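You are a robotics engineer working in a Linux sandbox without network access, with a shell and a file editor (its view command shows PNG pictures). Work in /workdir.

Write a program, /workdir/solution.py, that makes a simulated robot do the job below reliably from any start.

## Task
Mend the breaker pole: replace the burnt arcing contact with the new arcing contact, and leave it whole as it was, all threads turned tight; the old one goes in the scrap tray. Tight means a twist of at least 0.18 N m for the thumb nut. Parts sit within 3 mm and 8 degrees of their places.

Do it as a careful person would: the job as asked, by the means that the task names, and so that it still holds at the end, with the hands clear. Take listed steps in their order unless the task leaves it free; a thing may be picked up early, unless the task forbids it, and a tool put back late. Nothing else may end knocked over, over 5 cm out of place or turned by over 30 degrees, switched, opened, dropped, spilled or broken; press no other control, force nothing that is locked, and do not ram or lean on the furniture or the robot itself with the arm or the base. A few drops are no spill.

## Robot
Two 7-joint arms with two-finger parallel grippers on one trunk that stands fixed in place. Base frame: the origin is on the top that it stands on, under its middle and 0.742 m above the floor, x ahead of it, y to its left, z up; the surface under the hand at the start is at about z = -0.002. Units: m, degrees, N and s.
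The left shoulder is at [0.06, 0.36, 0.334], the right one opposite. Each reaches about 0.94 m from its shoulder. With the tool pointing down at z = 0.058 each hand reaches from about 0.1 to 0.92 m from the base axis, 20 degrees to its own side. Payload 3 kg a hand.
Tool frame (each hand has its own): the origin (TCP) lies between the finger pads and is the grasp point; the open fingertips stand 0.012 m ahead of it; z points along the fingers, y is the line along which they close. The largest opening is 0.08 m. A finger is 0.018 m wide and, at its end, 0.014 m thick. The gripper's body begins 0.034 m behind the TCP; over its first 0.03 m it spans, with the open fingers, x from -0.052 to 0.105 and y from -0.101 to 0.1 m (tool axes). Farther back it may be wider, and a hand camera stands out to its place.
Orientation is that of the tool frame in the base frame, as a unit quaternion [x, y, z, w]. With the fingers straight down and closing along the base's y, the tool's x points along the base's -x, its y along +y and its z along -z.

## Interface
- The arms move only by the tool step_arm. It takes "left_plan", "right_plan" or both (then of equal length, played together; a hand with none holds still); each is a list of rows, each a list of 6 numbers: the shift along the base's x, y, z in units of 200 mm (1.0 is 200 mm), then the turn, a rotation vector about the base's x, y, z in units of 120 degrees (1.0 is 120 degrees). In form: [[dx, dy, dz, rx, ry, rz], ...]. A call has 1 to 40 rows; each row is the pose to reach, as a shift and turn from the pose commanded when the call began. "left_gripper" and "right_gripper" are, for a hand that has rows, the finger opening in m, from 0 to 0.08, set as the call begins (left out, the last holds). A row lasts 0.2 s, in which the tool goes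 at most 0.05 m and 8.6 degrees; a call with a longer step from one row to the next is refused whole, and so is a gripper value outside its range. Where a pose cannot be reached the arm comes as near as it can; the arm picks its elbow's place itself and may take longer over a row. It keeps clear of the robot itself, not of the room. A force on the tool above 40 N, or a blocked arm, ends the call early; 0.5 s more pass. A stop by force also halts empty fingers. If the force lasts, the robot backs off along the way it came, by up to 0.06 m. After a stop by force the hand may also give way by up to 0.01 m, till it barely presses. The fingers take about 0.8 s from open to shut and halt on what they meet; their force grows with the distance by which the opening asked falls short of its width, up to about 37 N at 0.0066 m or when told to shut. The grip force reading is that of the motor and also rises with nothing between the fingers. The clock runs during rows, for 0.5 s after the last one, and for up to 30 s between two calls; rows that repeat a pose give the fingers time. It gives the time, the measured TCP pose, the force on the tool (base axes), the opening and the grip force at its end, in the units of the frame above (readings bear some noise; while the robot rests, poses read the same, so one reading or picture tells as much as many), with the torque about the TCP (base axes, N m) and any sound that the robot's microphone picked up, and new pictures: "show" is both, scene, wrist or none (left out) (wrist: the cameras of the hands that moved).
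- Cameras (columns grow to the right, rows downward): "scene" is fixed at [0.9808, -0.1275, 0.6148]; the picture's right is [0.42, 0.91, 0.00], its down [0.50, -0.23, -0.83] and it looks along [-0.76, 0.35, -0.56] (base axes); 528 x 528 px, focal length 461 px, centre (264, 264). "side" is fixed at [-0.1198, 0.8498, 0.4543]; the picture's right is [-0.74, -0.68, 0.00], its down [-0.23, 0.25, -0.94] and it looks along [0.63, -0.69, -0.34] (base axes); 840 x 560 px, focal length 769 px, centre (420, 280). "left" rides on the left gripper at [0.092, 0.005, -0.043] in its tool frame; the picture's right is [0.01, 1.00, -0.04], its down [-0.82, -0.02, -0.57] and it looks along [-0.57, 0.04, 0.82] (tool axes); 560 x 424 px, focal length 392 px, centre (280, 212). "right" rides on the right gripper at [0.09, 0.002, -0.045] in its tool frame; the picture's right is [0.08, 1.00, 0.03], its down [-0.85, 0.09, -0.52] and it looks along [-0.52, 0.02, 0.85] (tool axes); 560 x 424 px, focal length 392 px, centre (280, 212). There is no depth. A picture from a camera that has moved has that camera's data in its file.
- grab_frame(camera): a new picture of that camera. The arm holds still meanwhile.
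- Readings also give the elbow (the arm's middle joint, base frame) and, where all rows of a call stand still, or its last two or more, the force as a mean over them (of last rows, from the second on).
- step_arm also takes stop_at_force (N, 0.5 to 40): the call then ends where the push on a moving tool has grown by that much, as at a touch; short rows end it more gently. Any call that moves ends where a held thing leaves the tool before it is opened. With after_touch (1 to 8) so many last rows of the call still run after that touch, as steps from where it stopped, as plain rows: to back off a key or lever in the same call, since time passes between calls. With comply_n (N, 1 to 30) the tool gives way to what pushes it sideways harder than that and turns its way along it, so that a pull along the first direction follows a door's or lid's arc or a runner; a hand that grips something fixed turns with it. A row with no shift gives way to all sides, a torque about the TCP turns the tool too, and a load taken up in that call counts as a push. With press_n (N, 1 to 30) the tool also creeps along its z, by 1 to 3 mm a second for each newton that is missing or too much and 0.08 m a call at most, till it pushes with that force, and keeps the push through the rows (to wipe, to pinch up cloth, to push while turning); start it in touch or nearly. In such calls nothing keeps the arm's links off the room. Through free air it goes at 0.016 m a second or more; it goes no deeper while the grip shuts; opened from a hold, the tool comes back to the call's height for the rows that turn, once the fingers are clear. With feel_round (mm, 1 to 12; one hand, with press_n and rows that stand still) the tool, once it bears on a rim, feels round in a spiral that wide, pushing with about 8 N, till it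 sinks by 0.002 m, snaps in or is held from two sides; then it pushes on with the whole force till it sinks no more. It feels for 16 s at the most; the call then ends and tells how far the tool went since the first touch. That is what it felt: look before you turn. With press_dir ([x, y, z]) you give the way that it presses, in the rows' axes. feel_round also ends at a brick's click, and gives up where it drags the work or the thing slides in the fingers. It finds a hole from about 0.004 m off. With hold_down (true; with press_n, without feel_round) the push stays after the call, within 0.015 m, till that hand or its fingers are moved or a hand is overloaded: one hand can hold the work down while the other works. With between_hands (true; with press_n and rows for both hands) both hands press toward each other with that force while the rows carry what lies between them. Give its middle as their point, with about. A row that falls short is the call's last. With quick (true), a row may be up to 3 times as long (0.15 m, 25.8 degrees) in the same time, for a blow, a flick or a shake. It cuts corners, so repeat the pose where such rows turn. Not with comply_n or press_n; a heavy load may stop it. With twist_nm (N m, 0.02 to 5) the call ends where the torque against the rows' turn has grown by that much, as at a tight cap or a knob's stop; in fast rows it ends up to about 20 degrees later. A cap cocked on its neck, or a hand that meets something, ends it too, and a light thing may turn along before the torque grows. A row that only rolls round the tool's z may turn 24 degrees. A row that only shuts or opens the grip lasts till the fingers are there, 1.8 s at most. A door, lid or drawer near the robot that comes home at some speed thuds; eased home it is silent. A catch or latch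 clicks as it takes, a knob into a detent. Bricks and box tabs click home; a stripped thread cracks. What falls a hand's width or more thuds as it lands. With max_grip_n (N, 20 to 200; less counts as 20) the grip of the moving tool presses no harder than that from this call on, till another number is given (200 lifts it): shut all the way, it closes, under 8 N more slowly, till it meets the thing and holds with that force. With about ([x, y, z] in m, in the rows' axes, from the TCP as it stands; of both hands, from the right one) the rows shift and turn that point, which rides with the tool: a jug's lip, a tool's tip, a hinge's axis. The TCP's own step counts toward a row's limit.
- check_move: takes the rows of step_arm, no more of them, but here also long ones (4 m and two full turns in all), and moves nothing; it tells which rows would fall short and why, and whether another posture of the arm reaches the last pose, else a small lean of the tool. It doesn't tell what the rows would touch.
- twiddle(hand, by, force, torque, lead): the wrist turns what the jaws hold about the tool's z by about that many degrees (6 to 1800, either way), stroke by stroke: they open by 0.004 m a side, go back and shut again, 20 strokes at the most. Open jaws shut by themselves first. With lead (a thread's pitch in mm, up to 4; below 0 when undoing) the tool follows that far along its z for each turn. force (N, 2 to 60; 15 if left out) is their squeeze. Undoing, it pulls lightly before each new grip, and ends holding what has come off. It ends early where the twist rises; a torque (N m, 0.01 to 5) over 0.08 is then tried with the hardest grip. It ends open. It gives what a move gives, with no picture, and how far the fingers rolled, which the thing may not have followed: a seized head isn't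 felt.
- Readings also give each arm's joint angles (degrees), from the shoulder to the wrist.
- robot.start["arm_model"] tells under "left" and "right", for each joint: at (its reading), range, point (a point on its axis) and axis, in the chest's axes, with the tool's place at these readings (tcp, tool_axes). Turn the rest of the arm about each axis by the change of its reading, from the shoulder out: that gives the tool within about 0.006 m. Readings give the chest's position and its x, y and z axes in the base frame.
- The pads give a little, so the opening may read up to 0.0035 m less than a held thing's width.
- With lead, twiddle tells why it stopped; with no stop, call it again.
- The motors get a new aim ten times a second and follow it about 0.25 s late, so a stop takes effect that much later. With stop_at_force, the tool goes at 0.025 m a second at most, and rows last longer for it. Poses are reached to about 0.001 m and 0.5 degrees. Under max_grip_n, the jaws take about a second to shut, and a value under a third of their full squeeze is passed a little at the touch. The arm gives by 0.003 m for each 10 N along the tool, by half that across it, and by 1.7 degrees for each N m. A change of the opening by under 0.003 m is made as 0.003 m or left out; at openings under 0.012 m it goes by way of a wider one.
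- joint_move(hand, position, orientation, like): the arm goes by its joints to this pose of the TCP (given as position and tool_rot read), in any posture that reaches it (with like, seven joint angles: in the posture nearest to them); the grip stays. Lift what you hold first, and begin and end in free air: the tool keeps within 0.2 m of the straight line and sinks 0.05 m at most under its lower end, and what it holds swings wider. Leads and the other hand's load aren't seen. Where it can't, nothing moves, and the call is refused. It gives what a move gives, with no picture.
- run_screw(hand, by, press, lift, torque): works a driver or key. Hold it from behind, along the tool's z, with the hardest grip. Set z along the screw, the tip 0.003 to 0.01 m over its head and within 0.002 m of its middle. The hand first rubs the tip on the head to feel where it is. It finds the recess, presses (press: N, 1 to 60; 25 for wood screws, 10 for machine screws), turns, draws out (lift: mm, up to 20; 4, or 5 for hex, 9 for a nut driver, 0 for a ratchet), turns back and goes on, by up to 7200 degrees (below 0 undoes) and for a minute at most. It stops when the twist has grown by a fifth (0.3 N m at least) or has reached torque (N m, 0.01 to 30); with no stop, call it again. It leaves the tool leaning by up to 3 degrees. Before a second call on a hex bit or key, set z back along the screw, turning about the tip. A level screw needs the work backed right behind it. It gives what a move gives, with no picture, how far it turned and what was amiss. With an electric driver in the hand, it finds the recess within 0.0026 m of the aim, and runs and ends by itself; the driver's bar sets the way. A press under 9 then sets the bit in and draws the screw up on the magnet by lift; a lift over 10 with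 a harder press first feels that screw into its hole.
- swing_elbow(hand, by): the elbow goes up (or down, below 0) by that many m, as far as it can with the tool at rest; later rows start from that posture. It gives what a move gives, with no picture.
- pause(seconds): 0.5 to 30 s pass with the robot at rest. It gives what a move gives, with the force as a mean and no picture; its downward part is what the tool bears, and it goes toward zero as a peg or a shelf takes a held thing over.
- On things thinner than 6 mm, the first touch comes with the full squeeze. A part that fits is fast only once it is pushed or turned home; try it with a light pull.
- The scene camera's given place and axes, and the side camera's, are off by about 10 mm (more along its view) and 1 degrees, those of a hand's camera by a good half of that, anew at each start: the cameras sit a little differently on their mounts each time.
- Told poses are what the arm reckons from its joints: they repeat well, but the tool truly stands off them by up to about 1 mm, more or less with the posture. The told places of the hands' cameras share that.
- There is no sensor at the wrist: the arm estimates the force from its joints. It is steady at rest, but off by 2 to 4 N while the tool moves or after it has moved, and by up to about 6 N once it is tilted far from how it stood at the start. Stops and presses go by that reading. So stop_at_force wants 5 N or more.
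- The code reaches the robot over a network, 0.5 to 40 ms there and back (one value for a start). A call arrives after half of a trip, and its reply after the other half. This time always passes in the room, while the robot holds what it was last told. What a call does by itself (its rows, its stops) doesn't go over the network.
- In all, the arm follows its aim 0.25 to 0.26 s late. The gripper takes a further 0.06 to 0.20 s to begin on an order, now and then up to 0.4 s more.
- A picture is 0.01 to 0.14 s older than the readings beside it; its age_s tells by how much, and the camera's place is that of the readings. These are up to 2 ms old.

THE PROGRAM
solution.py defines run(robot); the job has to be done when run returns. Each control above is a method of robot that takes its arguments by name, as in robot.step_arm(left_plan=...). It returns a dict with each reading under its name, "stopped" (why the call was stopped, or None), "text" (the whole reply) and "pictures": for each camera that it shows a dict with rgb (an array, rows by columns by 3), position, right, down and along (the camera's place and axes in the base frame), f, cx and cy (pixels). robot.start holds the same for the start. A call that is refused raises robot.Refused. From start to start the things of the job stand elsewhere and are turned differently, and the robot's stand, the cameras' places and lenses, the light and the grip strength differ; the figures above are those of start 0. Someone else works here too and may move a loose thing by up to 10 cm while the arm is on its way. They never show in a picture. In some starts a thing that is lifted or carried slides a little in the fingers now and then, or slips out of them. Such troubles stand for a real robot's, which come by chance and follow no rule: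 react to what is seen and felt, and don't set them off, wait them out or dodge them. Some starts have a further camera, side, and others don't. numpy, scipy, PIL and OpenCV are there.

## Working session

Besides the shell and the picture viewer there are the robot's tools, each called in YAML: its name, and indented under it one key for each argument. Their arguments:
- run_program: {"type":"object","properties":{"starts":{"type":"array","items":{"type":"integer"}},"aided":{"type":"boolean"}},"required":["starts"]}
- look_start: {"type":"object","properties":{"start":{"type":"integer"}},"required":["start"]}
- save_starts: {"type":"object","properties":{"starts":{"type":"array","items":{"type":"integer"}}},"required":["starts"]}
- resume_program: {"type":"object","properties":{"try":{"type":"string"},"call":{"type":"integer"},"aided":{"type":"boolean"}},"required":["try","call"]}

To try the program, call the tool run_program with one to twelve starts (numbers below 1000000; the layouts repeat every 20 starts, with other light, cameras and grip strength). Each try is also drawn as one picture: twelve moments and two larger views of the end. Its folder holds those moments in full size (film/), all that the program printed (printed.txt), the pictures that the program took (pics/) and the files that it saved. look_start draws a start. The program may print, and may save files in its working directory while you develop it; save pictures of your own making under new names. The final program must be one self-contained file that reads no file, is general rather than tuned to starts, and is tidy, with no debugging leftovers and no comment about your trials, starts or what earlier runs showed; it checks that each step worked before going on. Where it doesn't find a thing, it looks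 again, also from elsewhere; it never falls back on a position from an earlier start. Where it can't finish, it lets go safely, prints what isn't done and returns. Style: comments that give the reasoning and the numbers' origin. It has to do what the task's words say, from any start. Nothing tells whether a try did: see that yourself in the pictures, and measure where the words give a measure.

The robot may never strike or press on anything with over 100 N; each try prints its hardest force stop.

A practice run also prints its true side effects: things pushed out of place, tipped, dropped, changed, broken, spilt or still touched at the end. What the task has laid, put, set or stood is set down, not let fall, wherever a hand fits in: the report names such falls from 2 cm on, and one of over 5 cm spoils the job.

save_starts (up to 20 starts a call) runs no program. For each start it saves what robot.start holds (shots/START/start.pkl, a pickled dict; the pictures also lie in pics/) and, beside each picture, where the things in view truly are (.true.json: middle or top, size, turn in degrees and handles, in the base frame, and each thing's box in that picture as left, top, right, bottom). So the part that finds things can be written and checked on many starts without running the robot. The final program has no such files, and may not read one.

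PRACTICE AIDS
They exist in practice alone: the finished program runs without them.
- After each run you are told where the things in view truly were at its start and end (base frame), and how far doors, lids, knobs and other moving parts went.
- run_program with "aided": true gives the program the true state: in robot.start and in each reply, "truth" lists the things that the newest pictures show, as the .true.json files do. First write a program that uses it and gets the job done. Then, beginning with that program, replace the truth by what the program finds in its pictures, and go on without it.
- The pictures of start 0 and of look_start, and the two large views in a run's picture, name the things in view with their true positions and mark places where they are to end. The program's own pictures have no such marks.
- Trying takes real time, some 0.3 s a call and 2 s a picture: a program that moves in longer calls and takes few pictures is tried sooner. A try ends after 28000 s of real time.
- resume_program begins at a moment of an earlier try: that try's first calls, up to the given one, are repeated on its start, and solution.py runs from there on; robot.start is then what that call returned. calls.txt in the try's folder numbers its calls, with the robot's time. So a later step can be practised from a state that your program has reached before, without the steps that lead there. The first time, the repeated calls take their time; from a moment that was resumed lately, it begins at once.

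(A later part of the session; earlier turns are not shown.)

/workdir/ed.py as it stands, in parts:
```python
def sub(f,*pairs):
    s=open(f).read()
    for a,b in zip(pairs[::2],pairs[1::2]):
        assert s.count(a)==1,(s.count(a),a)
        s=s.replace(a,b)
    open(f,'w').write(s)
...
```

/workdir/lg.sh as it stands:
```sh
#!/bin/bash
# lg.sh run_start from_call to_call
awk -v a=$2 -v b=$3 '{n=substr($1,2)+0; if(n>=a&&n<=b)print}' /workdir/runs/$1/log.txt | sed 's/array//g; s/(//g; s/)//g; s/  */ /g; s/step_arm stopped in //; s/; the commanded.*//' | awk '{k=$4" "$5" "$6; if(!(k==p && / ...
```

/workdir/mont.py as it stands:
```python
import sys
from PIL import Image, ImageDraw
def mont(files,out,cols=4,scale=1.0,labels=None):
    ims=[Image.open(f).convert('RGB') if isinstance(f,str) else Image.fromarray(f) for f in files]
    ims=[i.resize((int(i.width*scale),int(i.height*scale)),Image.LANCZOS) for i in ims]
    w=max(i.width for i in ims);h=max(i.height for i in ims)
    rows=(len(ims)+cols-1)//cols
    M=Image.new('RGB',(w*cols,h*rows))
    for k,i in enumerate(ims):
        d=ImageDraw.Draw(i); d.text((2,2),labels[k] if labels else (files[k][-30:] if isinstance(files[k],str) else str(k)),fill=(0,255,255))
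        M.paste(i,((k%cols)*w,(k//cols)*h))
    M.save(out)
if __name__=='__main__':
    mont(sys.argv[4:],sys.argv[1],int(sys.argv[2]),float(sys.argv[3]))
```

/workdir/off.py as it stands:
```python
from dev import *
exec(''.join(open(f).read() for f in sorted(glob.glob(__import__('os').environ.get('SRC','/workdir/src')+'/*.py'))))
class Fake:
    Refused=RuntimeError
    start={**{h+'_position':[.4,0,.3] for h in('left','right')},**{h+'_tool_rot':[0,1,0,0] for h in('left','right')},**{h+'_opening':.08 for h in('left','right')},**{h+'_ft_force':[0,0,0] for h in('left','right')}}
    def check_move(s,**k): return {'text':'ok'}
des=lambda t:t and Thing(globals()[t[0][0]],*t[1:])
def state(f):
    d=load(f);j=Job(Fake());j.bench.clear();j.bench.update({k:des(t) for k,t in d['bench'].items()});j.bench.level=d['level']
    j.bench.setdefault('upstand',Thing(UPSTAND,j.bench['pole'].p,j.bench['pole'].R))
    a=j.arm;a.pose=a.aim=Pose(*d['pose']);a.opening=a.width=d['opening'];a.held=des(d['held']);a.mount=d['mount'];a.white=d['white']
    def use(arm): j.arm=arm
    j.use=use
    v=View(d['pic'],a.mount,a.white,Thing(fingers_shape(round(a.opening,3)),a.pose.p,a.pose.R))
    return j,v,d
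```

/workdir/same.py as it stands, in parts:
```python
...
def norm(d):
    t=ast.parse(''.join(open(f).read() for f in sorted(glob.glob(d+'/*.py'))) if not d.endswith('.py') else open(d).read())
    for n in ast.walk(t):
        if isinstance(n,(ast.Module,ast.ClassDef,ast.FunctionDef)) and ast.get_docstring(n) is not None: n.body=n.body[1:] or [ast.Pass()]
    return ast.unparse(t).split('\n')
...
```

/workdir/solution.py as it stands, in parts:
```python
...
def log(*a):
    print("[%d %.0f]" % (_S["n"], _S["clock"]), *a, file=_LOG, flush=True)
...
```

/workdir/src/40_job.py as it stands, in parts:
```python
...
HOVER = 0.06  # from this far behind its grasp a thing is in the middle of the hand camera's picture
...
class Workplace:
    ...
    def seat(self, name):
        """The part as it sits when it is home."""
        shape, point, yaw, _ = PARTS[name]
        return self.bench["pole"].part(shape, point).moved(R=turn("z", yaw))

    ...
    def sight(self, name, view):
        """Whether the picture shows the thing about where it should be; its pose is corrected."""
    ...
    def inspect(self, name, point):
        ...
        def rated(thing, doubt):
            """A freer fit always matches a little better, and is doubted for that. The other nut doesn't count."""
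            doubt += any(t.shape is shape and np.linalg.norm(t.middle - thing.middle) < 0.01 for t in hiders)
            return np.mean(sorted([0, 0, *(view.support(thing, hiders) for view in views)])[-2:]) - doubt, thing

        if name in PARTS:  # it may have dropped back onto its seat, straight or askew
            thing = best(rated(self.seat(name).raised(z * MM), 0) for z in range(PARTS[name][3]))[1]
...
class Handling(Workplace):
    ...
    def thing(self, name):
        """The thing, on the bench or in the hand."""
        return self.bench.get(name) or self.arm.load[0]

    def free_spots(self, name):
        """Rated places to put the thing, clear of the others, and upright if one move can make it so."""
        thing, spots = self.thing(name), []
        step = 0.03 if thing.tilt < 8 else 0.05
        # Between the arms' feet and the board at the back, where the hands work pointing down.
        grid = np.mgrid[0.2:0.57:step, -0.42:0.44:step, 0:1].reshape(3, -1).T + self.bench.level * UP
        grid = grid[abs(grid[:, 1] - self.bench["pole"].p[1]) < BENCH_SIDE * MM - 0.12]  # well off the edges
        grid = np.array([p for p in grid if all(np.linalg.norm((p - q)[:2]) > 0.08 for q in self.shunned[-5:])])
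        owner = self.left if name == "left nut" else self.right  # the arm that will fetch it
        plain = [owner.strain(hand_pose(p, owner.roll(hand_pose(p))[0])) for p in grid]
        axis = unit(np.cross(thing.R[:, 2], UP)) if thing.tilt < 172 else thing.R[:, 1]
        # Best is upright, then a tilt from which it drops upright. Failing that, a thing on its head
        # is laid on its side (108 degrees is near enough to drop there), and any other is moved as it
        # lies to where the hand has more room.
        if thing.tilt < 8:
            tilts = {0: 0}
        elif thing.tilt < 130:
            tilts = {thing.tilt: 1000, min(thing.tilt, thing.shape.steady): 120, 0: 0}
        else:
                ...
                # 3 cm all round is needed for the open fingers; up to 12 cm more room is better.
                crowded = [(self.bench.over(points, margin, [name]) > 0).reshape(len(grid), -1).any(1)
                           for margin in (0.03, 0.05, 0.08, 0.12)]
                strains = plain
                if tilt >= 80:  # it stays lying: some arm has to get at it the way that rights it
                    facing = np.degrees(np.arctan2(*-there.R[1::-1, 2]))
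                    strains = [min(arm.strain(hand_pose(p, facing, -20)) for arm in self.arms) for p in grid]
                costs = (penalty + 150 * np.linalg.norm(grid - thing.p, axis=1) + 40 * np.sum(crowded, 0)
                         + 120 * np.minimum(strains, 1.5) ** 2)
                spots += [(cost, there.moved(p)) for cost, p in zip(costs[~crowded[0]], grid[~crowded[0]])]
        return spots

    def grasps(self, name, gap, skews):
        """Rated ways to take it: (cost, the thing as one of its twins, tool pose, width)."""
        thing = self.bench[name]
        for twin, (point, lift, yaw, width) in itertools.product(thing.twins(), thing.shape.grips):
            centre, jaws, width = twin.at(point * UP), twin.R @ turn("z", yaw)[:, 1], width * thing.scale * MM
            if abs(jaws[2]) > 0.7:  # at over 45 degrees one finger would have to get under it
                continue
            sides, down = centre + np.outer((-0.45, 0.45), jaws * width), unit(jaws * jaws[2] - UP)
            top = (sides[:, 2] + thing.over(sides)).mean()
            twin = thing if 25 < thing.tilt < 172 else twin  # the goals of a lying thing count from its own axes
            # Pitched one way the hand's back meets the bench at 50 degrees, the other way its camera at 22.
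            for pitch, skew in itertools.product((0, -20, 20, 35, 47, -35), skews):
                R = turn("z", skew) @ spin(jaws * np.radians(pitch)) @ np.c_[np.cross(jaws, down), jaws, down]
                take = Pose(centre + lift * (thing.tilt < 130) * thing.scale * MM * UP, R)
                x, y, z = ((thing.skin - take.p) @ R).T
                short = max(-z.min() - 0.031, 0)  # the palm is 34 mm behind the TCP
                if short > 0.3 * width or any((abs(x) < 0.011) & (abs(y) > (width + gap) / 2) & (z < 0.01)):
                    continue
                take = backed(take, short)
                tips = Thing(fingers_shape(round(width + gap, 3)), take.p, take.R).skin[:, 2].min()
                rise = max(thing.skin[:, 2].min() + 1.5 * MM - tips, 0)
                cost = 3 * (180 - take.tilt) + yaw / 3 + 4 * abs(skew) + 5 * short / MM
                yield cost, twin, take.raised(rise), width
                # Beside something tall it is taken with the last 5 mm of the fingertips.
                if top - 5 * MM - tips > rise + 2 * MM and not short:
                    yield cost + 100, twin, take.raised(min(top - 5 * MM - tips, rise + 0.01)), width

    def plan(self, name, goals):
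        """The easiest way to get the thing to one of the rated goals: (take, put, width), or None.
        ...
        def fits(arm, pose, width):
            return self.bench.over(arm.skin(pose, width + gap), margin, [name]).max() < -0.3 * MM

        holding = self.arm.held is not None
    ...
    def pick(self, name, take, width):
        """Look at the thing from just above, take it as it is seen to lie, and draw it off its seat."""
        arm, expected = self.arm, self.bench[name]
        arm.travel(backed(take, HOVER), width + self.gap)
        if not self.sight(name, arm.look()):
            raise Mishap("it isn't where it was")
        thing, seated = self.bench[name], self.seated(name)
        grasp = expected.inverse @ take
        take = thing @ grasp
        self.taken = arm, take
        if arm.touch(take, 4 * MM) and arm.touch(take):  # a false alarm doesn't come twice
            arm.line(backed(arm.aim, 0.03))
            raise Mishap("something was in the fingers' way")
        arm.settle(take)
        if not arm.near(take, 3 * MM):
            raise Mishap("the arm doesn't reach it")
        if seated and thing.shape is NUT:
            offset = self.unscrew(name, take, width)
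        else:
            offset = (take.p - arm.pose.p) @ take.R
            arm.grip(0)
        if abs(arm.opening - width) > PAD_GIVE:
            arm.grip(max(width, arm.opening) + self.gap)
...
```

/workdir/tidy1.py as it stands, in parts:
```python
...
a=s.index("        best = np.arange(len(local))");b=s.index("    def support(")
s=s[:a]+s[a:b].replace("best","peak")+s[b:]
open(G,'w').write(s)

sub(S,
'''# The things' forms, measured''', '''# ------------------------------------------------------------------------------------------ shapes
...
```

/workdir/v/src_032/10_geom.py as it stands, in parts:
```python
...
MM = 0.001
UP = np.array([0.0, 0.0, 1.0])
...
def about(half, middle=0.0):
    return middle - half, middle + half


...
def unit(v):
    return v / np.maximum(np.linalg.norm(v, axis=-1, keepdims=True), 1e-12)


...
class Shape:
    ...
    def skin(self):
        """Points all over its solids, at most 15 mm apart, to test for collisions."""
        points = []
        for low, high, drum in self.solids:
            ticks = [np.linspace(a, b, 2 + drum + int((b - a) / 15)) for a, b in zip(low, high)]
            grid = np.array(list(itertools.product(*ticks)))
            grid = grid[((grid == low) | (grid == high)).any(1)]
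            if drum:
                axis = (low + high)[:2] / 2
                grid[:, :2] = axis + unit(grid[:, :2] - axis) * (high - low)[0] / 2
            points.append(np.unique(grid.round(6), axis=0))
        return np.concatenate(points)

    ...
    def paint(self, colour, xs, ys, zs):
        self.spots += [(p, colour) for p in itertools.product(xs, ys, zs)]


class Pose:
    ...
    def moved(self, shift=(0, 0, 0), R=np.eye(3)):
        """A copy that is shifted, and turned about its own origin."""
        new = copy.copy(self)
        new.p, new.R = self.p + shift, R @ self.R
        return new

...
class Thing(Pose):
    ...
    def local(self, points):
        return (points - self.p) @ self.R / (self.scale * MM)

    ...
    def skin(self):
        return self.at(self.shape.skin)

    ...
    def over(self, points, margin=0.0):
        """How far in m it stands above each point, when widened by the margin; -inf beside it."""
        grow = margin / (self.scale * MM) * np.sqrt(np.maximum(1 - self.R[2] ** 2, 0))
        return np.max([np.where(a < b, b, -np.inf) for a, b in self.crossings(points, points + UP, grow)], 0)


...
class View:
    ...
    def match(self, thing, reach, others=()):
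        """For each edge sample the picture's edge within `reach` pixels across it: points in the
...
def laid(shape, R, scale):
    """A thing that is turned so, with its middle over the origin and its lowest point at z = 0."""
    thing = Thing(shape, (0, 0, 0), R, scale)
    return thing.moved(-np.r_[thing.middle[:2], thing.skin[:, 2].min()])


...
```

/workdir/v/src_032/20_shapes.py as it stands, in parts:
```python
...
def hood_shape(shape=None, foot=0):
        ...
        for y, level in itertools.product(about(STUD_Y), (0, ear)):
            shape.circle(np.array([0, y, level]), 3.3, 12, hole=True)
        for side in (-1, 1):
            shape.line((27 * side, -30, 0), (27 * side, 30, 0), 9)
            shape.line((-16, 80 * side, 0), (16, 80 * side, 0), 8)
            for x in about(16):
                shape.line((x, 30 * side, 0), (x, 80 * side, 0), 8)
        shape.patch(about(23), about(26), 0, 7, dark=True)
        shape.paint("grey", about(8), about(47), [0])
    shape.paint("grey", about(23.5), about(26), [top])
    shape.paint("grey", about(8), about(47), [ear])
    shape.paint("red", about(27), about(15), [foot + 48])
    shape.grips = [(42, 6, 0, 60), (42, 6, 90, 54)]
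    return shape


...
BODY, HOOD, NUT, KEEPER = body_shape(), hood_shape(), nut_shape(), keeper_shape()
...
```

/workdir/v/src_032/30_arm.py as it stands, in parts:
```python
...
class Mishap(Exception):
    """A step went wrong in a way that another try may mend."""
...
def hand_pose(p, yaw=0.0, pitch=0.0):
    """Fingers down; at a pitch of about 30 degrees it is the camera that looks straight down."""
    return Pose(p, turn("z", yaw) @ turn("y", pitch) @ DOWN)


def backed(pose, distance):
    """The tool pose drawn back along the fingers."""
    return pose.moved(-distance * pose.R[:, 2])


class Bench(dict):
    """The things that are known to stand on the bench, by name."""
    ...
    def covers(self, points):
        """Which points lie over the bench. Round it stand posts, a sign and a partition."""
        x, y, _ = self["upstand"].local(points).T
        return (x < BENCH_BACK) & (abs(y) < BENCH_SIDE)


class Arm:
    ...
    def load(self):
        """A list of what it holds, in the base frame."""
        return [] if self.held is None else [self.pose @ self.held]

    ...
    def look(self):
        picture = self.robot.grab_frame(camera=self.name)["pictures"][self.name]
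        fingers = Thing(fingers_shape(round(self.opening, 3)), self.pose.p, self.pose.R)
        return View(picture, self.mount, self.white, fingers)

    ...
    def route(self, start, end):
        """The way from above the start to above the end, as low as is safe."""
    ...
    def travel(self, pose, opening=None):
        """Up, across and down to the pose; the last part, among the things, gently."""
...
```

View /workdir/pics/m.png

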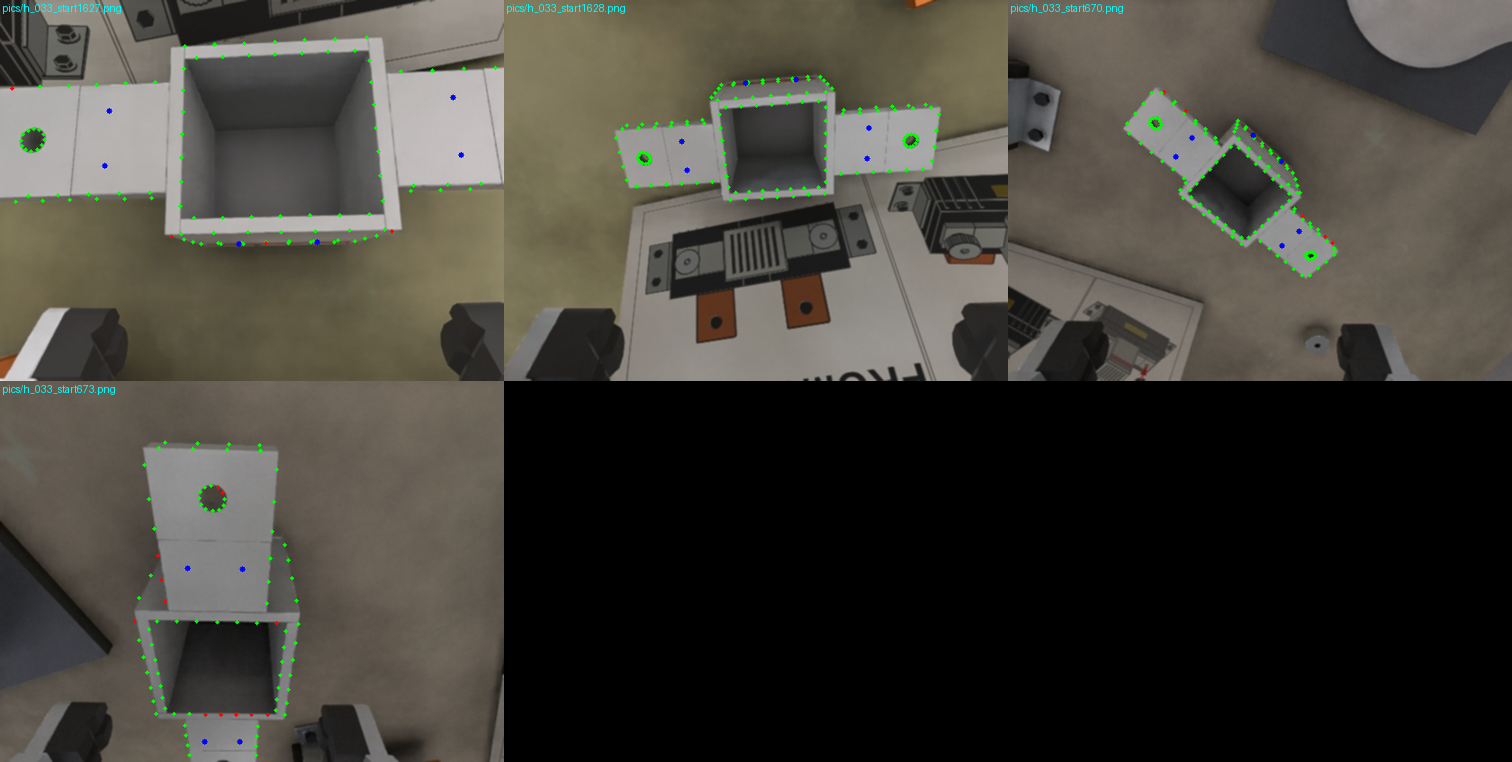

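```bash
cd /workdir && cat > t20.py <<'E'
from off import *
import sys
for f in sys.argv[1:]:
    j,v,d=state(f); j.bench['hood']=t=des(d['thing'])
    for sc in (0.93,0.96,1.0,1.03,1.06,1.1):
        j.bench['hood']=t2=laid(HOOD,t.R,sc).moved([t.p[0],t.p[1],j.bench.level])
        for gap in (0.016,0.008):
            g=list(j.grasps('hood',gap,[0]))
            print(sc,gap,sorted(set((round(w*1e3),round(180-tk.tilt),round(c)) for c,tw,tk,w in g)))
        r=j.plan('hood',j.free_spots('hood')); print('   ',r and (round(r[0].yaw),round(180-r[0].tilt),round(180-r[1].tilt),r[2],j.gap))
E
python t20.py runs/033_start6/73_hood.pkl runs/033_start16/27_hood.pkl; cat t7.py
```

```text
0.93 0.016 [(50, 0, 70), (56, 47, 211)]
0.93 0.008 [(50, 0, 70), (56, 47, 211)]
    (66, 0, 0, 0.05022000000000001, 0.016)
0.96 0.016 [(52, 0, 77), (58, 47, 218)]
0.96 0.008 [(52, 0, 77), (58, 47, 218)]
    (66, 0, 0, 0.05184, 0.016)
1.0 0.016 [(54, 0, 85), (60, 47, 228)]
1.0 0.008 [(54, 0, 85), (60, 47, 228)]
    (66, 0, 0, 0.054, 0.016)
1.03 0.016 [(56, 0, 91)]
1.03 0.008 [(56, 0, 91)]
    (66, 0, 0, 0.05562, 0.016)
1.06 0.016 [(57, 0, 98)]
1.06 0.008 [(57, 0, 98)]
    (66, 0, 0, 0.057240000000000006, 0.016)
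1.1 0.016 [(59, 0, 106)]
1.1 0.008 [(59, 0, 106)]
    (66, 0, 0, 0.05940000000000001, 0.016)
0.93 0.016 [(50, 0, 70), (56, 47, 211)]
0.93 0.008 [(50, 0, 70), (56, 47, 211)]
    (170, 47, 25, 0.0558, 0.016)
0.96 0.016 [(52, 0, 77), (58, 47, 218)]
0.96 0.008 [(52, 0, 77), (58, 47, 218)]
    (170, 47, 25, 0.0576, 0.016)
1.0 0.016 [(54, 0, 85), (60, 47, 228)]
1.0 0.008 [(54, 0, 85), (60, 47, 228)]
    (170, 47, 25, 0.06, 0.016)
1.03 0.016 [(56, 0, 91)]
1.03 0.008 [(56, 0, 91)]
    None
1.06 0.016 [(57, 0, 98)]
1.06 0.008 [(57, 0, 98)]
    None
1.1 0.016 [(59, 0, 106)]
1.1 0.008 [(59, 0, 106)]
    None
from off import *
import sys
rng=np.random.default_rng(int(sys.argv[1]))
def trial(j,name):
    t0=time.time();x=j.bench[name];print(name[:5],(x.middle[:2]*1e3).round(),round(x.tilt),end=': ');j.shunned=[]
    for step in range(5):
        w=x.tilt<25 and j.plan(name,[(0,j.seat(name))])
        if w: print('SEAT',end='');break
        j.shunned.append(x.middle)
        w=j.plan(name,j.free_spots(name))
        if not w: print('NONE',[k for k,t in j.bench.items() if k!=name and t.over(x.skin,.025).max()>0],end='');break
        x=w[1]@squared(w[0].inverse@j.bench[name])
        print('%s %d/%d>%d(%d,%d)'%(j.arm.name[0],180-w[0].tilt,180-w[1].tilt,round(x.tilt),*(x.middle[:2]*1e3)),end=' ')
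        if x.tilt<x.shape.steady+1: x=laid(x.shape,turn('z',x.yaw),x.scale).moved(np.r_[x.p[:2],j.bench.level])
        if 100<x.tilt<115: x=laid(x.shape,spin(unit(np.cross(x.R[:,2],UP))*np.radians(x.tilt-90))@x.R,x.scale).moved(np.r_[x.p[:2],j.bench.level])
        j.bench[name]=x
    print(' %.0fs'%(time.time()-t0),flush=True)
for f in ['runs/018_start2/19_new_contact.pkl','runs/018_start17/30_new_contact.pkl'][int(sys.argv[1])%2:][:1]:
  j,v,d=state(f);c=j.bench['new contact'];j.bench['new contact']=des(d['thing']);trial(j,'new contact');j.bench['new contact']=c
  for name in sys.argv[2:]:
    t=j.bench[name]
    for rest in t.shape.rests[1:]:
      for k in range(2):
        while True:
            p=j.bench['pole'].p+np.r_[rng.uniform(-.14,.14,2),0]
            x=laid(t.shape,turn('z',rng.uniform(0,360))@rest,t.scale).moved(p)
            if j.bench.over(x.skin+1e-4*UP,0.001,[name]).max()<0: break
        j.bench[name]=x;trial(j,name)
    j.bench[name]=t
```

```bash
cd /workdir && sed -n 935,955p runs/033_start2/calls.txt | cut -c1-250; grep -h "leant\|blocked" runs/0[23]*/log.txt | cut -c1-330 | head -30; grep -l "leant\|blocked" runs/*/log.txt; ls runs/033_start2 | grep -v "pkl\|png"; ls runs/033_start2/film
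```

```text
935 1477.0 s grab_frame
936 1487.1 s check_move
937 1487.9 s step_arm
938 1489.0 s step_arm
939 1489.8 s step_arm
940 1494.6 s step_arm
941 1496.3 s step_arm
942 1497.4 s step_arm
943 1499.3 s step_arm
944 1499.4 s grab_frame
945 1503.9 s step_arm
946 1505.2 s step_arm
947 1506.1 s step_arm
948 1507.0 s step_arm
949 1509.2 s step_arm
950 1510.1 s step_arm
951 1512.3 s step_arm
952 1513.0 s step_arm
953 1514.4 s step_arm
954 1514.5 s check_move
955 1514.6 s check_move
[596 993]     step_arm the left wrist leant on something, up to 46 N | hardest press of base, trunk or arm so far: 46 N | stopped in row 8 (left hand): the arm was blocked (hand on something outside); the commanded pose is now the measured one
[597 996]     step_arm the left wrist leant on something, up to 43 N | hardest press of base, trunk or arm so far: 46 N | stopped in row 12 (left hand): the arm was blocked (hand on something outside); the commanded pose is now the measured one
[598 996]     step_arm the left wrist leant on something, up to 6 N | hardest press of base, trunk or arm so far: 46 N
[599 997]     step_arm the left wrist leant on something, up to 32 N | hardest press of base, trunk or arm so far: 46 N | stopped in row 2 (left hand): the arm was blocked (hand on something outside); the commanded pose is now the measured one
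[601 999]     step_arm the left wrist leant on something, up to 7 N | hardest press of base, trunk or arm so far: 46 N
[604 1002]     step_arm the left forearm leant on something, up to 14 N | hardest press of base, trunk or arm so far: 46 N | stopped in row 5 (left hand): the arm was blocked; the commanded pose is now the measured one
[607 1004]     step_arm the left forearm leant on something, up to 10 N | hardest press of base, trunk or arm so far: 46 N | stopped in row 2 (left hand): the arm was blocked; the commanded pose is now the measured one
[555 901]     step_arm the right wrist leant on something, up to 19 N | stopped in row 8 (right hand): the arm was blocked (hand on something outside); the commanded pose is now the measured one
[557 902]     step_arm the right wrist leant on something, up to 7 N
[558 903]     step_arm the right wrist leant on something, up to 7 N
[578 931]     step_arm the right wrist leant on something, up to 26 N | stopped in row 8 (right hand): the arm was blocked (hand on something outside); the commanded pose is now the measured one
[580 932]     step_arm the right wrist leant on something, up to 7 N
[581 933]     step_arm the right wrist leant on something, up to 7 N
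[601 961]     step_arm the right wrist leant on something, up to 24 N | stopped in row 8 (right hand): the arm was blocked; the commanded pose is now the measured one
[603 962]     step_arm the right wrist leant on something, up to 5 N
[604 963]     step_arm the right wrist leant on something, up to 5 N
[605 963]     step_arm the right wrist leant on something, up to 5 N
[624 991]     step_arm the right wrist leant on something, up to 31 N | stopped in row 8 (right hand): the arm was blocked (hand on something outside); the commanded pose is now the measured one
[626 991]     step_arm the right wrist leant on something, up to 7 N
[627 992]     step_arm the right wrist leant on something, up to 7 N
[629 995]     step_arm the right wrist leant on something, up to 4 N
[647 1020]     step_arm the right wrist leant on something, up to 28 N | stopped in row 9 (right hand): the arm was blocked (hand on something outside); the commanded pose is now the measured one
[649 1021]     step_arm the right wrist leant on something, up to 13 N
[650 1022]     step_arm the right wrist leant on something, up to 14 N
[651 1023]     step_arm the right wrist leant on something, up to 14 N
[652 1025]     step_arm the right wrist leant on something, up to 6 N
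[948 1507]     step_arm the right upper arm leant on something, up to 21 N
[949 1509]     step_arm the right upper arm leant on something, up to 136 N | hardest press of base, trunk or arm so far: 136 N | stopped in row 2 (right hand): the arm was blocked (upper arm on the robot's body); the commanded pose is now the measured one
[951 1512]     step_arm the right upper arm leant on something, up to 58 N | hardest press of base, trunk or arm so far: 136 N | stopped in row 1 (right hand): the arm was blocked (upper arm on the robot's body); the commanded pose is now the measured one
runs/027_start45/log.txt
runs/033_start0/log.txt
runs/033_start2/log.txt
calls.txt
film
log.txt
pics
printed.txt
solution.py
00_0s.png
01_56s.png
02_126s.png
03_199s.png
04_314s.png
05_479s.png
06_734s.png
07_911s.png
08_1124s.png
09_1388s.png
10_1829s.png
11_2237s.png
```

```bash
cd /workdir && cat > t21.py <<'E'
from off import *
import sys,re
for f in sorted(glob.glob('runs/0[23]*/log.txt')):
    for l in open(f):
        m=re.match(r'\[\d+ \d+\] (\d+_\w+) ([01]\.\d\d) .*inspect$',l.strip())
        if m and float(m[2])>=.72:
            d=load(f[:-7]+m[1]+'.pkl'); t=des(d['thing']); L=des(d['bench'].get('leaflet'))
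            if L and (o:=L.over(t.skin).max())>-0.02: print(f[5:-8],round(o*1e3),l.strip()[:150].replace('array',''))
E
python t21.py | awk '{k=$1" "$2" "$6; if(k!=p)print; p=k}' | head -50
```

```text
033_start2 18 [872 1361] 77_left_nut 0.78 (([ 446.2, -113.7,   28.3]), -12.2, 109) ERR [190.4  -7.2 -32.1] yaw 55.8 tilt 0 inspect
033_start2 31 [906 1428] 80_left_nut 0.82 (([ 446.5, -121.5,   22.2]), 23.7, 90) ERR [190.6 -10.3 -35.8] yaw -88.3 tilt 0 inspect
033_start2 14 [935 1477] 83_left_nut 0.83 (([ 461.9, -103.2,   39.4]), -124.6, 90) ERR [194.5  -1.6 -18.6] yaw -56.6 tilt 0 inspect
033_start2 35 [978 1536] 87_left_nut 0.85 (([ 465. , -106.3,   33.8]), 2.2, 40) ERR [206.9   1.9 -18.3] yaw 70.2 tilt 0 inspect
033_start2 35 [995 1573] 90_left_nut 0.91 (([ 466.7, -107.3,   37.8]), 3.0, 40) ERR [208.7   0.9 -14.3] yaw 71.0 tilt 0 inspect
033_start2 35 [1013 1612] 93_left_nut 0.88 (([ 463.4, -107.6,   34.2]), 9.6, 46) ERR [206.    1.1 -18.4] yaw 77.6 tilt 0 inspect
033_start2 34 [1031 1649] 96_left_nut 0.86 (([ 471.9, -101.6,   45. ]), -33.7, 40) ERR [213.1   3.6  -7. ] yaw 34.3 tilt 0 inspect
033_start2 29 [1049 1686] 99_left_nut 0.81 (([ 475.3, -106.6,   44.1]), -141.3, 90) ERR [206.3  -3.5 -13.9] yaw -73.3 tilt 0 inspect
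033_start2 15 [1078 1733] 102_left_nut 0.86 (([465.2, -99.8,  62.5]), -25.2, 90) ERR [209.2   4.9   4.5] yaw 42.8 tilt 0 inspect
033_start2 35 [1105 1775] 105_left_nut 0.90 (([ 465.7, -111.6,   35.7]), 21.5, 43) ERR [207.6  -1.6 -16.6] yaw 89.5 tilt 0 inspect
033_start2 18 [1123 1812] 108_left_nut 0.78 (([ 453.9, -116.5,   44.3]), 37.8, 90) ERR [197.   -3.8 -13.7] yaw -74.2 tilt 0 inspect
033_start2 19 [1161 1881] 112_left_nut 0.84 (([ 462.6, -111. ,   48.5]), 8.3, 40) ERR [204.5  -2.3  -3.5] yaw 76.3 tilt 0 inspect
033_start2 34 [1192 1937] 115_left_nut 0.83 (([ 460.6, -121.8,   32.2]), 68.4, 90) ERR [200.4  -6.6 -25.8] yaw -43.6 tilt 0 inspect
033_start2 32 [1221 1985] 118_left_nut 0.93 (([ 462.3, -102.1,   36.8]), -18.5, 55) ERR [205.2   3.8 -16.8] yaw 49.5 tilt 0 inspect
033_start2 33 [1250 2032] 121_left_nut 0.83 (([ 469.4, -116.2,   39.8]), 61.3, 40) ERR [208.8  -3.8 -12.3] yaw -50.7 tilt 0 inspect
033_start2 34 [1268 2072] 124_left_nut 0.79 (([ 461.6, -111.7,   38.9]), 43.7, 90) ERR [204.2   1.6 -19.1] yaw -68.3 tilt 0 inspect
033_start2 39 [1297 2125] 127_left_nut 0.87 (([ 464.3, -106.6,   31.6]), -3.6, 45) ERR [206.8   1.1 -21. ] yaw 64.4 tilt 0 inspect
033_start2 18 [1315 2161] 130_left_nut 0.76 (([ 453.5, -115.1,   43.5]), 35.4, 90) ERR [196.8  -2.6 -14.5] yaw -76.6 tilt 0 inspect
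033_start2 40 [1342 2211] 133_left_nut 0.83 (([ 457. , -117.1,   28.7]), 35.3, 90) ERR [200.3  -4.6 -29.3] yaw -76.7 tilt 0 inspect
033_start3 -10 [515 791] 33_keeper 0.89 (([511.3,  39.3,   1.6]), 52.9, 38) ERR [-0.3 -0.   0. ] yaw -0.1 tilt 38 inspect
033_start3 -8 [553 850] 37_keeper 0.95 (([510.7,  39.1,   0.2]), 53.6, 38) ERR [-0.7 -0.4 -1.3] yaw 0.6 tilt 38 inspect
033_start3 13 [583 905] 41_keeper 0.93 (([524.7,  20.7,  -0.2]), 31.7, 30) ERR [-0.3  0.9 -0.2] yaw 0.7 tilt 30 inspect
033_start3 12 [619 963] 45_keeper 0.91 (([524. ,  18.9,  -0.9]), 27.6, 26) ERR [0.3 0.4 0.3] yaw -0.4 tilt 27 inspect
```

```bash
cd /workdir && ./lg.sh 033_start0 490 720 150 | grep -v "carry" | head -60; python mont.py pics/m.png 2 1 runs/033_start0/film/09*.png runs/033_start2/film/09*.png; ls runs/033_start0/film
```

```text
[490 809] plan 0.3s new contact right 'take yaw 103 tilt 20', 'put', [ 552., -326., 36.], -76, 62, 0.016
[493 812] INJECTED DROP [302. 283. 107.]
[493 814] !! Slip it slipped out of the fingers
[494 815] >> hunt new contact
[511 832] 31_new_contact 0.95 [306.9, 294.5, 6.8], -98.6, 96 ERR [-0.7 0.1 -0.7] yaw -0.6 tilt 95 inspect
[511 832] inspect 3.4s True
[511 832] >> put_on new contact
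[512 832] plan 0.6s new contact right 'take yaw -99 tilt 0', 'put', [ 541., -308., 11.], -54, 0, 0.016
[519 844] 34_new_contact 0.89 [307.2, 294.2, 6.8], 81.4, 96 ERR [-0.3 -0.3 -0.7] yaw -0.6 tilt 95
[522 849] plan 0.2s new contact right 'take yaw -99 tilt 0', 'put', [ 541., -308., 11.], -54, 0, 0.016
[528 862] 35_held 0.80 [ 536.6, -302.1, 87.5], 126.7, 96 ERR [-0.2 -0.1 -0.1] yaw -0.3 tilt 95 [-0.1 -0.15 0. ] 0.8 [-0.1 -0.15 0. ]
[528 862] bare 0
[530 870] row 14 right hand: touch
[530 870] down [-0.19 0.56 0.04]
[532 872] >> hunt new contact
[549 888] 36_new_contact 0.95 [ 536.6, -301.8, 6.8], -52.8, 96 ERR [-0. 0.3 -0.7] yaw 0.2 tilt 95 inspect
[549 888] inspect 2.6s True
[549 888] >> put_on new contact
[550 888] plan 1.2s new contact right 'take yaw -53 tilt 47', 'put', [ 507., -221., 36.], 172, 35, 0.016
[555 901] step_arm the right wrist leant on something, up to 19 N | stopped in row 8 right hand: the arm was blocked hand on something outside
[555 901] !! Mishap the right arm didn't get across
[555 901] >> hunt new contact
[557 902] step_arm the right wrist leant on something, up to 7 N
[558 903] step_arm the right wrist leant on something, up to 7 N
[572 917] 39_new_contact 0.96 [ 536.6, -302. , 6.8], -52.7, 96 ERR [-0. 0.1 -0.7] yaw 0.3 tilt 95 inspect
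[572 917] inspect 3.1s True
[572 917] >> put_on new contact
[573 917] plan 1.4s new contact right 'take yaw -53 tilt 47', 'put', [ 499., -227., 36.], 82, 35, 0.016
[578 931] step_arm the right wrist leant on something, up to 26 N | stopped in row 8 right hand: the arm was blocked hand on something outside
[578 931] !! Mishap the right arm didn't get across
[578 931] >> hunt new contact
[580 932] step_arm the right wrist leant on something, up to 7 N
[581 933] step_arm the right wrist leant on something, up to 7 N
[595 947] 42_new_contact 0.96 [ 536.5, -301.8, 6.8], -52.7, 96 ERR [-0.1 0.3 -0.7] yaw 0.3 tilt 95 inspect
[595 947] inspect 2.7s True
[595 947] >> put_on new contact
[596 947] plan 1.2s new contact right 'take yaw -53 tilt 47', 'put', [ 499., -227., 36.], 82, 35, 0.016
[601 961] step_arm the right wrist leant on something, up to 24 N | stopped in row 8 right hand: the arm was blocked
[601 961] !! Mishap the right arm didn't get across
[601 961] >> hunt new contact
[603 962] step_arm the right wrist leant on something, up to 5 N
[604 963] step_arm the right wrist leant on something, up to 5 N
[605 963] step_arm the right wrist leant on something, up to 5 N
[618 977] 45_new_contact 0.96 [ 536.8, -301.8, 6.8], -52.9, 96 ERR [ 0.1 0.2 -0.7] yaw 0.1 tilt 95 inspect
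[618 977] inspect 2.9s True
[618 977] >> put_on new contact
[619 977] plan 1.4s new contact right 'take yaw -53 tilt 47', 'put', [ 499., -227., 36.], 82, 35, 0.016
[624 991] step_arm the right wrist leant on something, up to 31 N | stopped in row 8 right hand: the arm was blocked hand on something outside
[624 991] !! Mishap the right arm didn't get across
[624 991] >> hunt new contact
[626 991] step_arm the right wrist leant on something, up to 7 N
[627 992] step_arm the right wrist leant on something, up to 7 N
[629 995] step_arm the right wrist leant on something, up to 4 N
[641 1006] 48_new_contact 0.95 [ 536.6, -301.7, 6.8], -52.7, 96 ERR [-0. 0.4 -0.7] yaw 0.3 tilt 95 inspect
[641 1006] inspect 2.7s True
[641 1006] >> put_on new contact
[642 1006] plan 1.4s new contact right 'take yaw -53 tilt 47', 'put', [ 499., -227., 36.], 82, 35, 0.016
[647 1020] step_arm the right wrist leant on something, up to 28 N | stopped in row 9 right hand: the arm was blocked hand on something outside
[647 1020] !! Mishap the right arm didn't get across
[647 1020] >> hunt new contact
00_0s.png
01_50s.png
02_92s.png
03_144s.png
04_226s.png
05_312s.png
06_478s.png
07_623s.png
08_774s.png
09_954s.png
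10_1120s.png
11_1313s.png
```

View /workdir/pics/m.png

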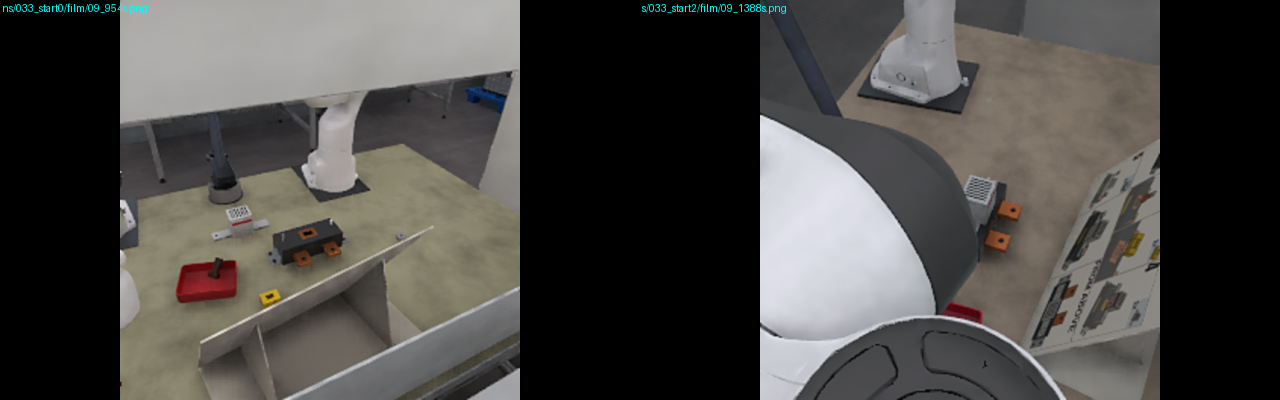

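```bash
cd /workdir && cp -r src v/src_033 && cat ed.py && cat > e1.py <<'E'
from ed import *
sub(G,'''        """Points all over its solids, at most 15 mm apart, to test for collisions."""''',
'''        """Points all over its solids to test for collisions: at most 15 mm apart, and on a fingertip
        7 mm, so that the tray's thin wall can't pass between them."""''',
'2 + drum + int((b - a) / 15)','3 + int((b - a) / 15)')
sub(S,'''shape.paint("grey", about(8), about(47), [0])''','''shape.paint("grey", (-9, 0, 9), (*about(40), *about(47), *about(58)), [0])''')
sub(J,'short > 0.3 * width or','short > 0.36 * width or',
'''            """A freer fit always matches a little better, and is doubted for that. The other nut doesn't count."""
            doubt += any(t.shape is shape and np.linalg.norm(t.middle - thing.middle) < 0.01 for t in hiders)
''','''            """A freer fit always matches a little better, and is doubted for that. The other nut
            doesn't count, nor does what rests on nothing, such as a drawing on the steep leaflet."""
            doubt += any(t.shape is shape and np.linalg.norm(t.middle - thing.middle) < 0.01 for t in hiders)
            doubt += self.bench.over(thing.skin, 5 * MM, [name, "leaflet"]).max() < -8 * MM
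''',
'''            return self.bench.over(arm.skin(pose, width + gap), margin, [name]).max() < -0.3 * MM
''','''            skin = arm.skin(pose, width + gap)
            return self.bench.covers(skin).all() and self.bench.over(skin, margin, [name]).max() < -0.3 * MM
''',
'''        arm.travel(backed(take, HOVER), width + self.gap)
        if not self.sight(name, arm.look()):
            raise Mishap("it isn't where it was")
''','''        self.taken = arm, take
        arm.travel(backed(take, HOVER), width + self.gap)
        if not self.sight(name, arm.look()):
            self.taken = None  # which is no fault of the grasp
            raise Mishap("it isn't where it was")
''',
'''        take = thing @ grasp
        self.taken = arm, take
''','''        take = thing @ grasp
''',
'''        axis = unit(np.cross(thing.R[:, 2], UP)) if''','''        # A good part is better not carried over the scrap tray, whose corners the fingers don't get into.
        ways = np.linspace(grid, self.seat(name).p * (1, 1, 0), 20)
        over_tray = np.any([self.bench["tray"].over(points, 0.03) > 0 for points in ways], 0)
        axis = unit(np.cross(thing.R[:, 2], UP)) if''',
'''                         + 120 * np.minimum(strains, 1.5) ** 2)''','''                         + 80 * over_tray + 120 * np.minimum(strains, 1.5) ** 2)''')
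E
python e1.py; cat > t22.py <<'E'
from off import *
import re
# do true sightings pass the "rests on something" rule?
n=0
for f in sorted(glob.glob('runs/0[23]*/log.txt')):
    last=None
    for l in open(f):
        m=re.match(r'\[(\d+) \d+\] (\d+_(\w+)) ([01]\.\d\d) .*inspect$',l.strip())
        if m and float(m[4])>=.72 and m[1]!=last:
            last=m[1]; d=load(f[:-7]+m[2]+'.pkl'); t=des(d['thing']); b=Bench({k:des(x) for k,x in d['bench'].items() if x}); b.level=d['level']; n+=1
            o=b.over(t.skin,.005,[m[3].replace('_',' '),'leaflet']).max()
            if o<-0.003: print(f[5:-8],round(o*1e3),l.strip()[:130].replace('array',''))
print(n)
j,v,d=state('runs/033_start0/36_new_contact.pkl'); a=j.right; t=des(d['thing'])
take=hand_pose(t.middle,-53,47)
print('pole',j.bench['pole'].p,j.bench['pole'].yaw)
for p in a.route(a.pose,backed(take,HOVER))+[take]:
    l=j.bench['upstand'].local(a.skin(p,.03)); i=l[:,0].argmax(); print(l[i].round(), abs(l[:,1]).max().round())
E
python t22.py
```

```text
def sub(f,*pairs):
    s=open(f).read()
    for a,b in zip(pairs[::2],pairs[1::2]):
        assert s.count(a)==1,(s.count(a),a)
        s=s.replace(a,b)
    open(f,'w').write(s)
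def cut(f,a,b,new):
    s=open(f).read();i=s.index(a);j=s.index(b,i+1) if b else len(s)
    open(f,'w').write(s[:i]+new+s[j:])
G,S,A,J=['/workdir/src/'+n for n in('10_geom.py','20_shapes.py','30_arm.py','40_job.py')]
033_start2 -21 [872 1361] 77_left_nut 0.78 (([ 446.2, -113.7,   28.3]), -12.2, 109) ERR [190.4  -7.2 -32.1] yaw 55.8 tilt 0 inspect
033_start2 -20 [906 1428] 80_left_nut 0.82 (([ 446.5, -121.5,   22.2]), 23.7, 90) ERR [190.6 -10.3 -35.8] yaw -88.3 tilt 0 inspect
033_start2 -38 [935 1477] 83_left_nut 0.83 (([ 461.9, -103.2,   39.4]), -124.6, 90) ERR [194.5  -1.6 -18.6] yaw -56.6 tilt 0 inspect
033_start2 -40 [978 1536] 87_left_nut 0.85 (([ 465. , -106.3,   33.8]), 2.2, 40) ERR [206.9   1.9 -18.3] yaw 70.2 tilt 0 inspect
033_start2 -43 [995 1573] 90_left_nut 0.91 (([ 466.7, -107.3,   37.8]), 3.0, 40) ERR [208.7   0.9 -14.3] yaw 71.0 tilt 0 inspect
033_start2 -39 [1013 1612] 93_left_nut 0.88 (([ 463.4, -107.6,   34.2]), 9.6, 46) ERR [206.    1.1 -18.4] yaw 77.6 tilt 0 inspect
033_start2 -51 [1031 1649] 96_left_nut 0.86 (([ 471.9, -101.6,   45. ]), -33.7, 40) ERR [213.1   3.6  -7. ] yaw 34.3 tilt 0 inspect
033_start2 -42 [1049 1686] 99_left_nut 0.81 (([ 475.3, -106.6,   44.1]), -141.3, 90) ERR [206.3  -3.5 -13.9] yaw -73.3 tilt 0 inspect
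033_start2 -61 [1078 1733] 102_left_nut 0.86 (([465.2, -99.8,  62.5]), -25.2, 90) ERR [209.2   4.9   4.5] yaw 42.8 tilt 0 inspect
033_start2 -41 [1105 1775] 105_left_nut 0.90 (([ 465.7, -111.6,   35.7]), 21.5, 43) ERR [207.6  -1.6 -16.6] yaw 89.5 tilt 0 inspect
033_start2 -42 [1123 1812] 108_left_nut 0.78 (([ 453.9, -116.5,   44.3]), 37.8, 90) ERR [197.   -3.8 -13.7] yaw -74.2 tilt 0 inspect
033_start2 -53 [1161 1881] 112_left_nut 0.84 (([ 462.6, -111. ,   48.5]), 8.3, 40) ERR [204.5  -2.3  -3.5] yaw 76.3 tilt 0 inspect
033_start2 -30 [1192 1937] 115_left_nut 0.83 (([ 460.6, -121.8,   32.2]), 68.4, 90) ERR [200.4  -6.6 -25.8] yaw -43.6 tilt 0 inspect
033_start2 -40 [1221 1985] 118_left_nut 0.93 (([ 462.3, -102.1,   36.8]), -18.5, 55) ERR [205.2   3.8 -16.8] yaw 49.5 tilt 0 inspect
033_start2 -45 [1250 2032] 121_left_nut 0.83 (([ 469.4, -116.2,   39.8]), 61.3, 40) ERR [208.8  -3.8 -12.3] yaw -50.7 tilt 0 inspect
033_start2 -37 [1268 2072] 124_left_nut 0.79 (([ 461.6, -111.7,   38.9]), 43.7, 90) ERR [204.2   1.6 -19.1] yaw -68.3 tilt 0 inspect
033_start2 -37 [1297 2125] 127_left_nut 0.87 (([ 464.3, -106.6,   31.6]), -3.6, 45) ERR [206.8   1.1 -21. ] yaw 64.4 tilt 0 inspect
033_start2 -42 [1315 2161] 130_left_nut 0.76 (([ 453.5, -115.1,   43.5]), 35.4, 90) ERR [196.8  -2.6 -14.5] yaw -76.6 tilt 0 inspect
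033_start2 -27 [1342 2211] 133_left_nut 0.83 (([ 457. , -117.1,   28.7]), 35.3, 90) ERR [200.3  -4.6 -29.3] yaw -76.7 tilt 0 inspect
377
pole [ 0.3409  0.1449 -0.0026] 2.043597268419953
[ 282. -499.  208.] 582.0
[ 278. -511.  210.] 578.0
[ 276. -416.  205.] 572.0
[ 282. -427.  203.] 565.0
[ 287. -438.  201.] 566.0
[ 291. -450.  200.] 568.0
[ 294. -462.  198.] 569.0
[ 296. -475.  196.] 569.0
[ 296. -487.  195.] 567.0
[ 300. -418.  226.] 567.0
[ 308. -430.  222.] 568.0
[ 315. -443.  219.] 569.0
[ 321. -457.  215.] 568.0
[ 325. -471.  211.] 566.0
[ 334. -384.  372.] 563.0
[ 350. -396.  366.] 562.0
[ 365. -406.  357.] 570.0
[ 379. -417.  349.] 578.0
[ 393. -432.  341.] 584.0
[ 404. -447.  333.] 589.0
[ 414. -466.  326.] 593.0
[ 422. -480.  318.] 609.0
[ 428. -495.  311.] 629.0
[ 432. -517.  305.] 650.0
[ 434. -539.  299.] 670.0
[ 433. -558.  295.] 688.0
[ 429. -581.  290.] 705.0
[ 423. -601.  287.] 727.0
[ 415. -623.  284.] 745.0
[ 403. -645.  281.] 760.0
[ 389. -664.  279.] 772.0
[ 364. -628.  189.] 739.0
```

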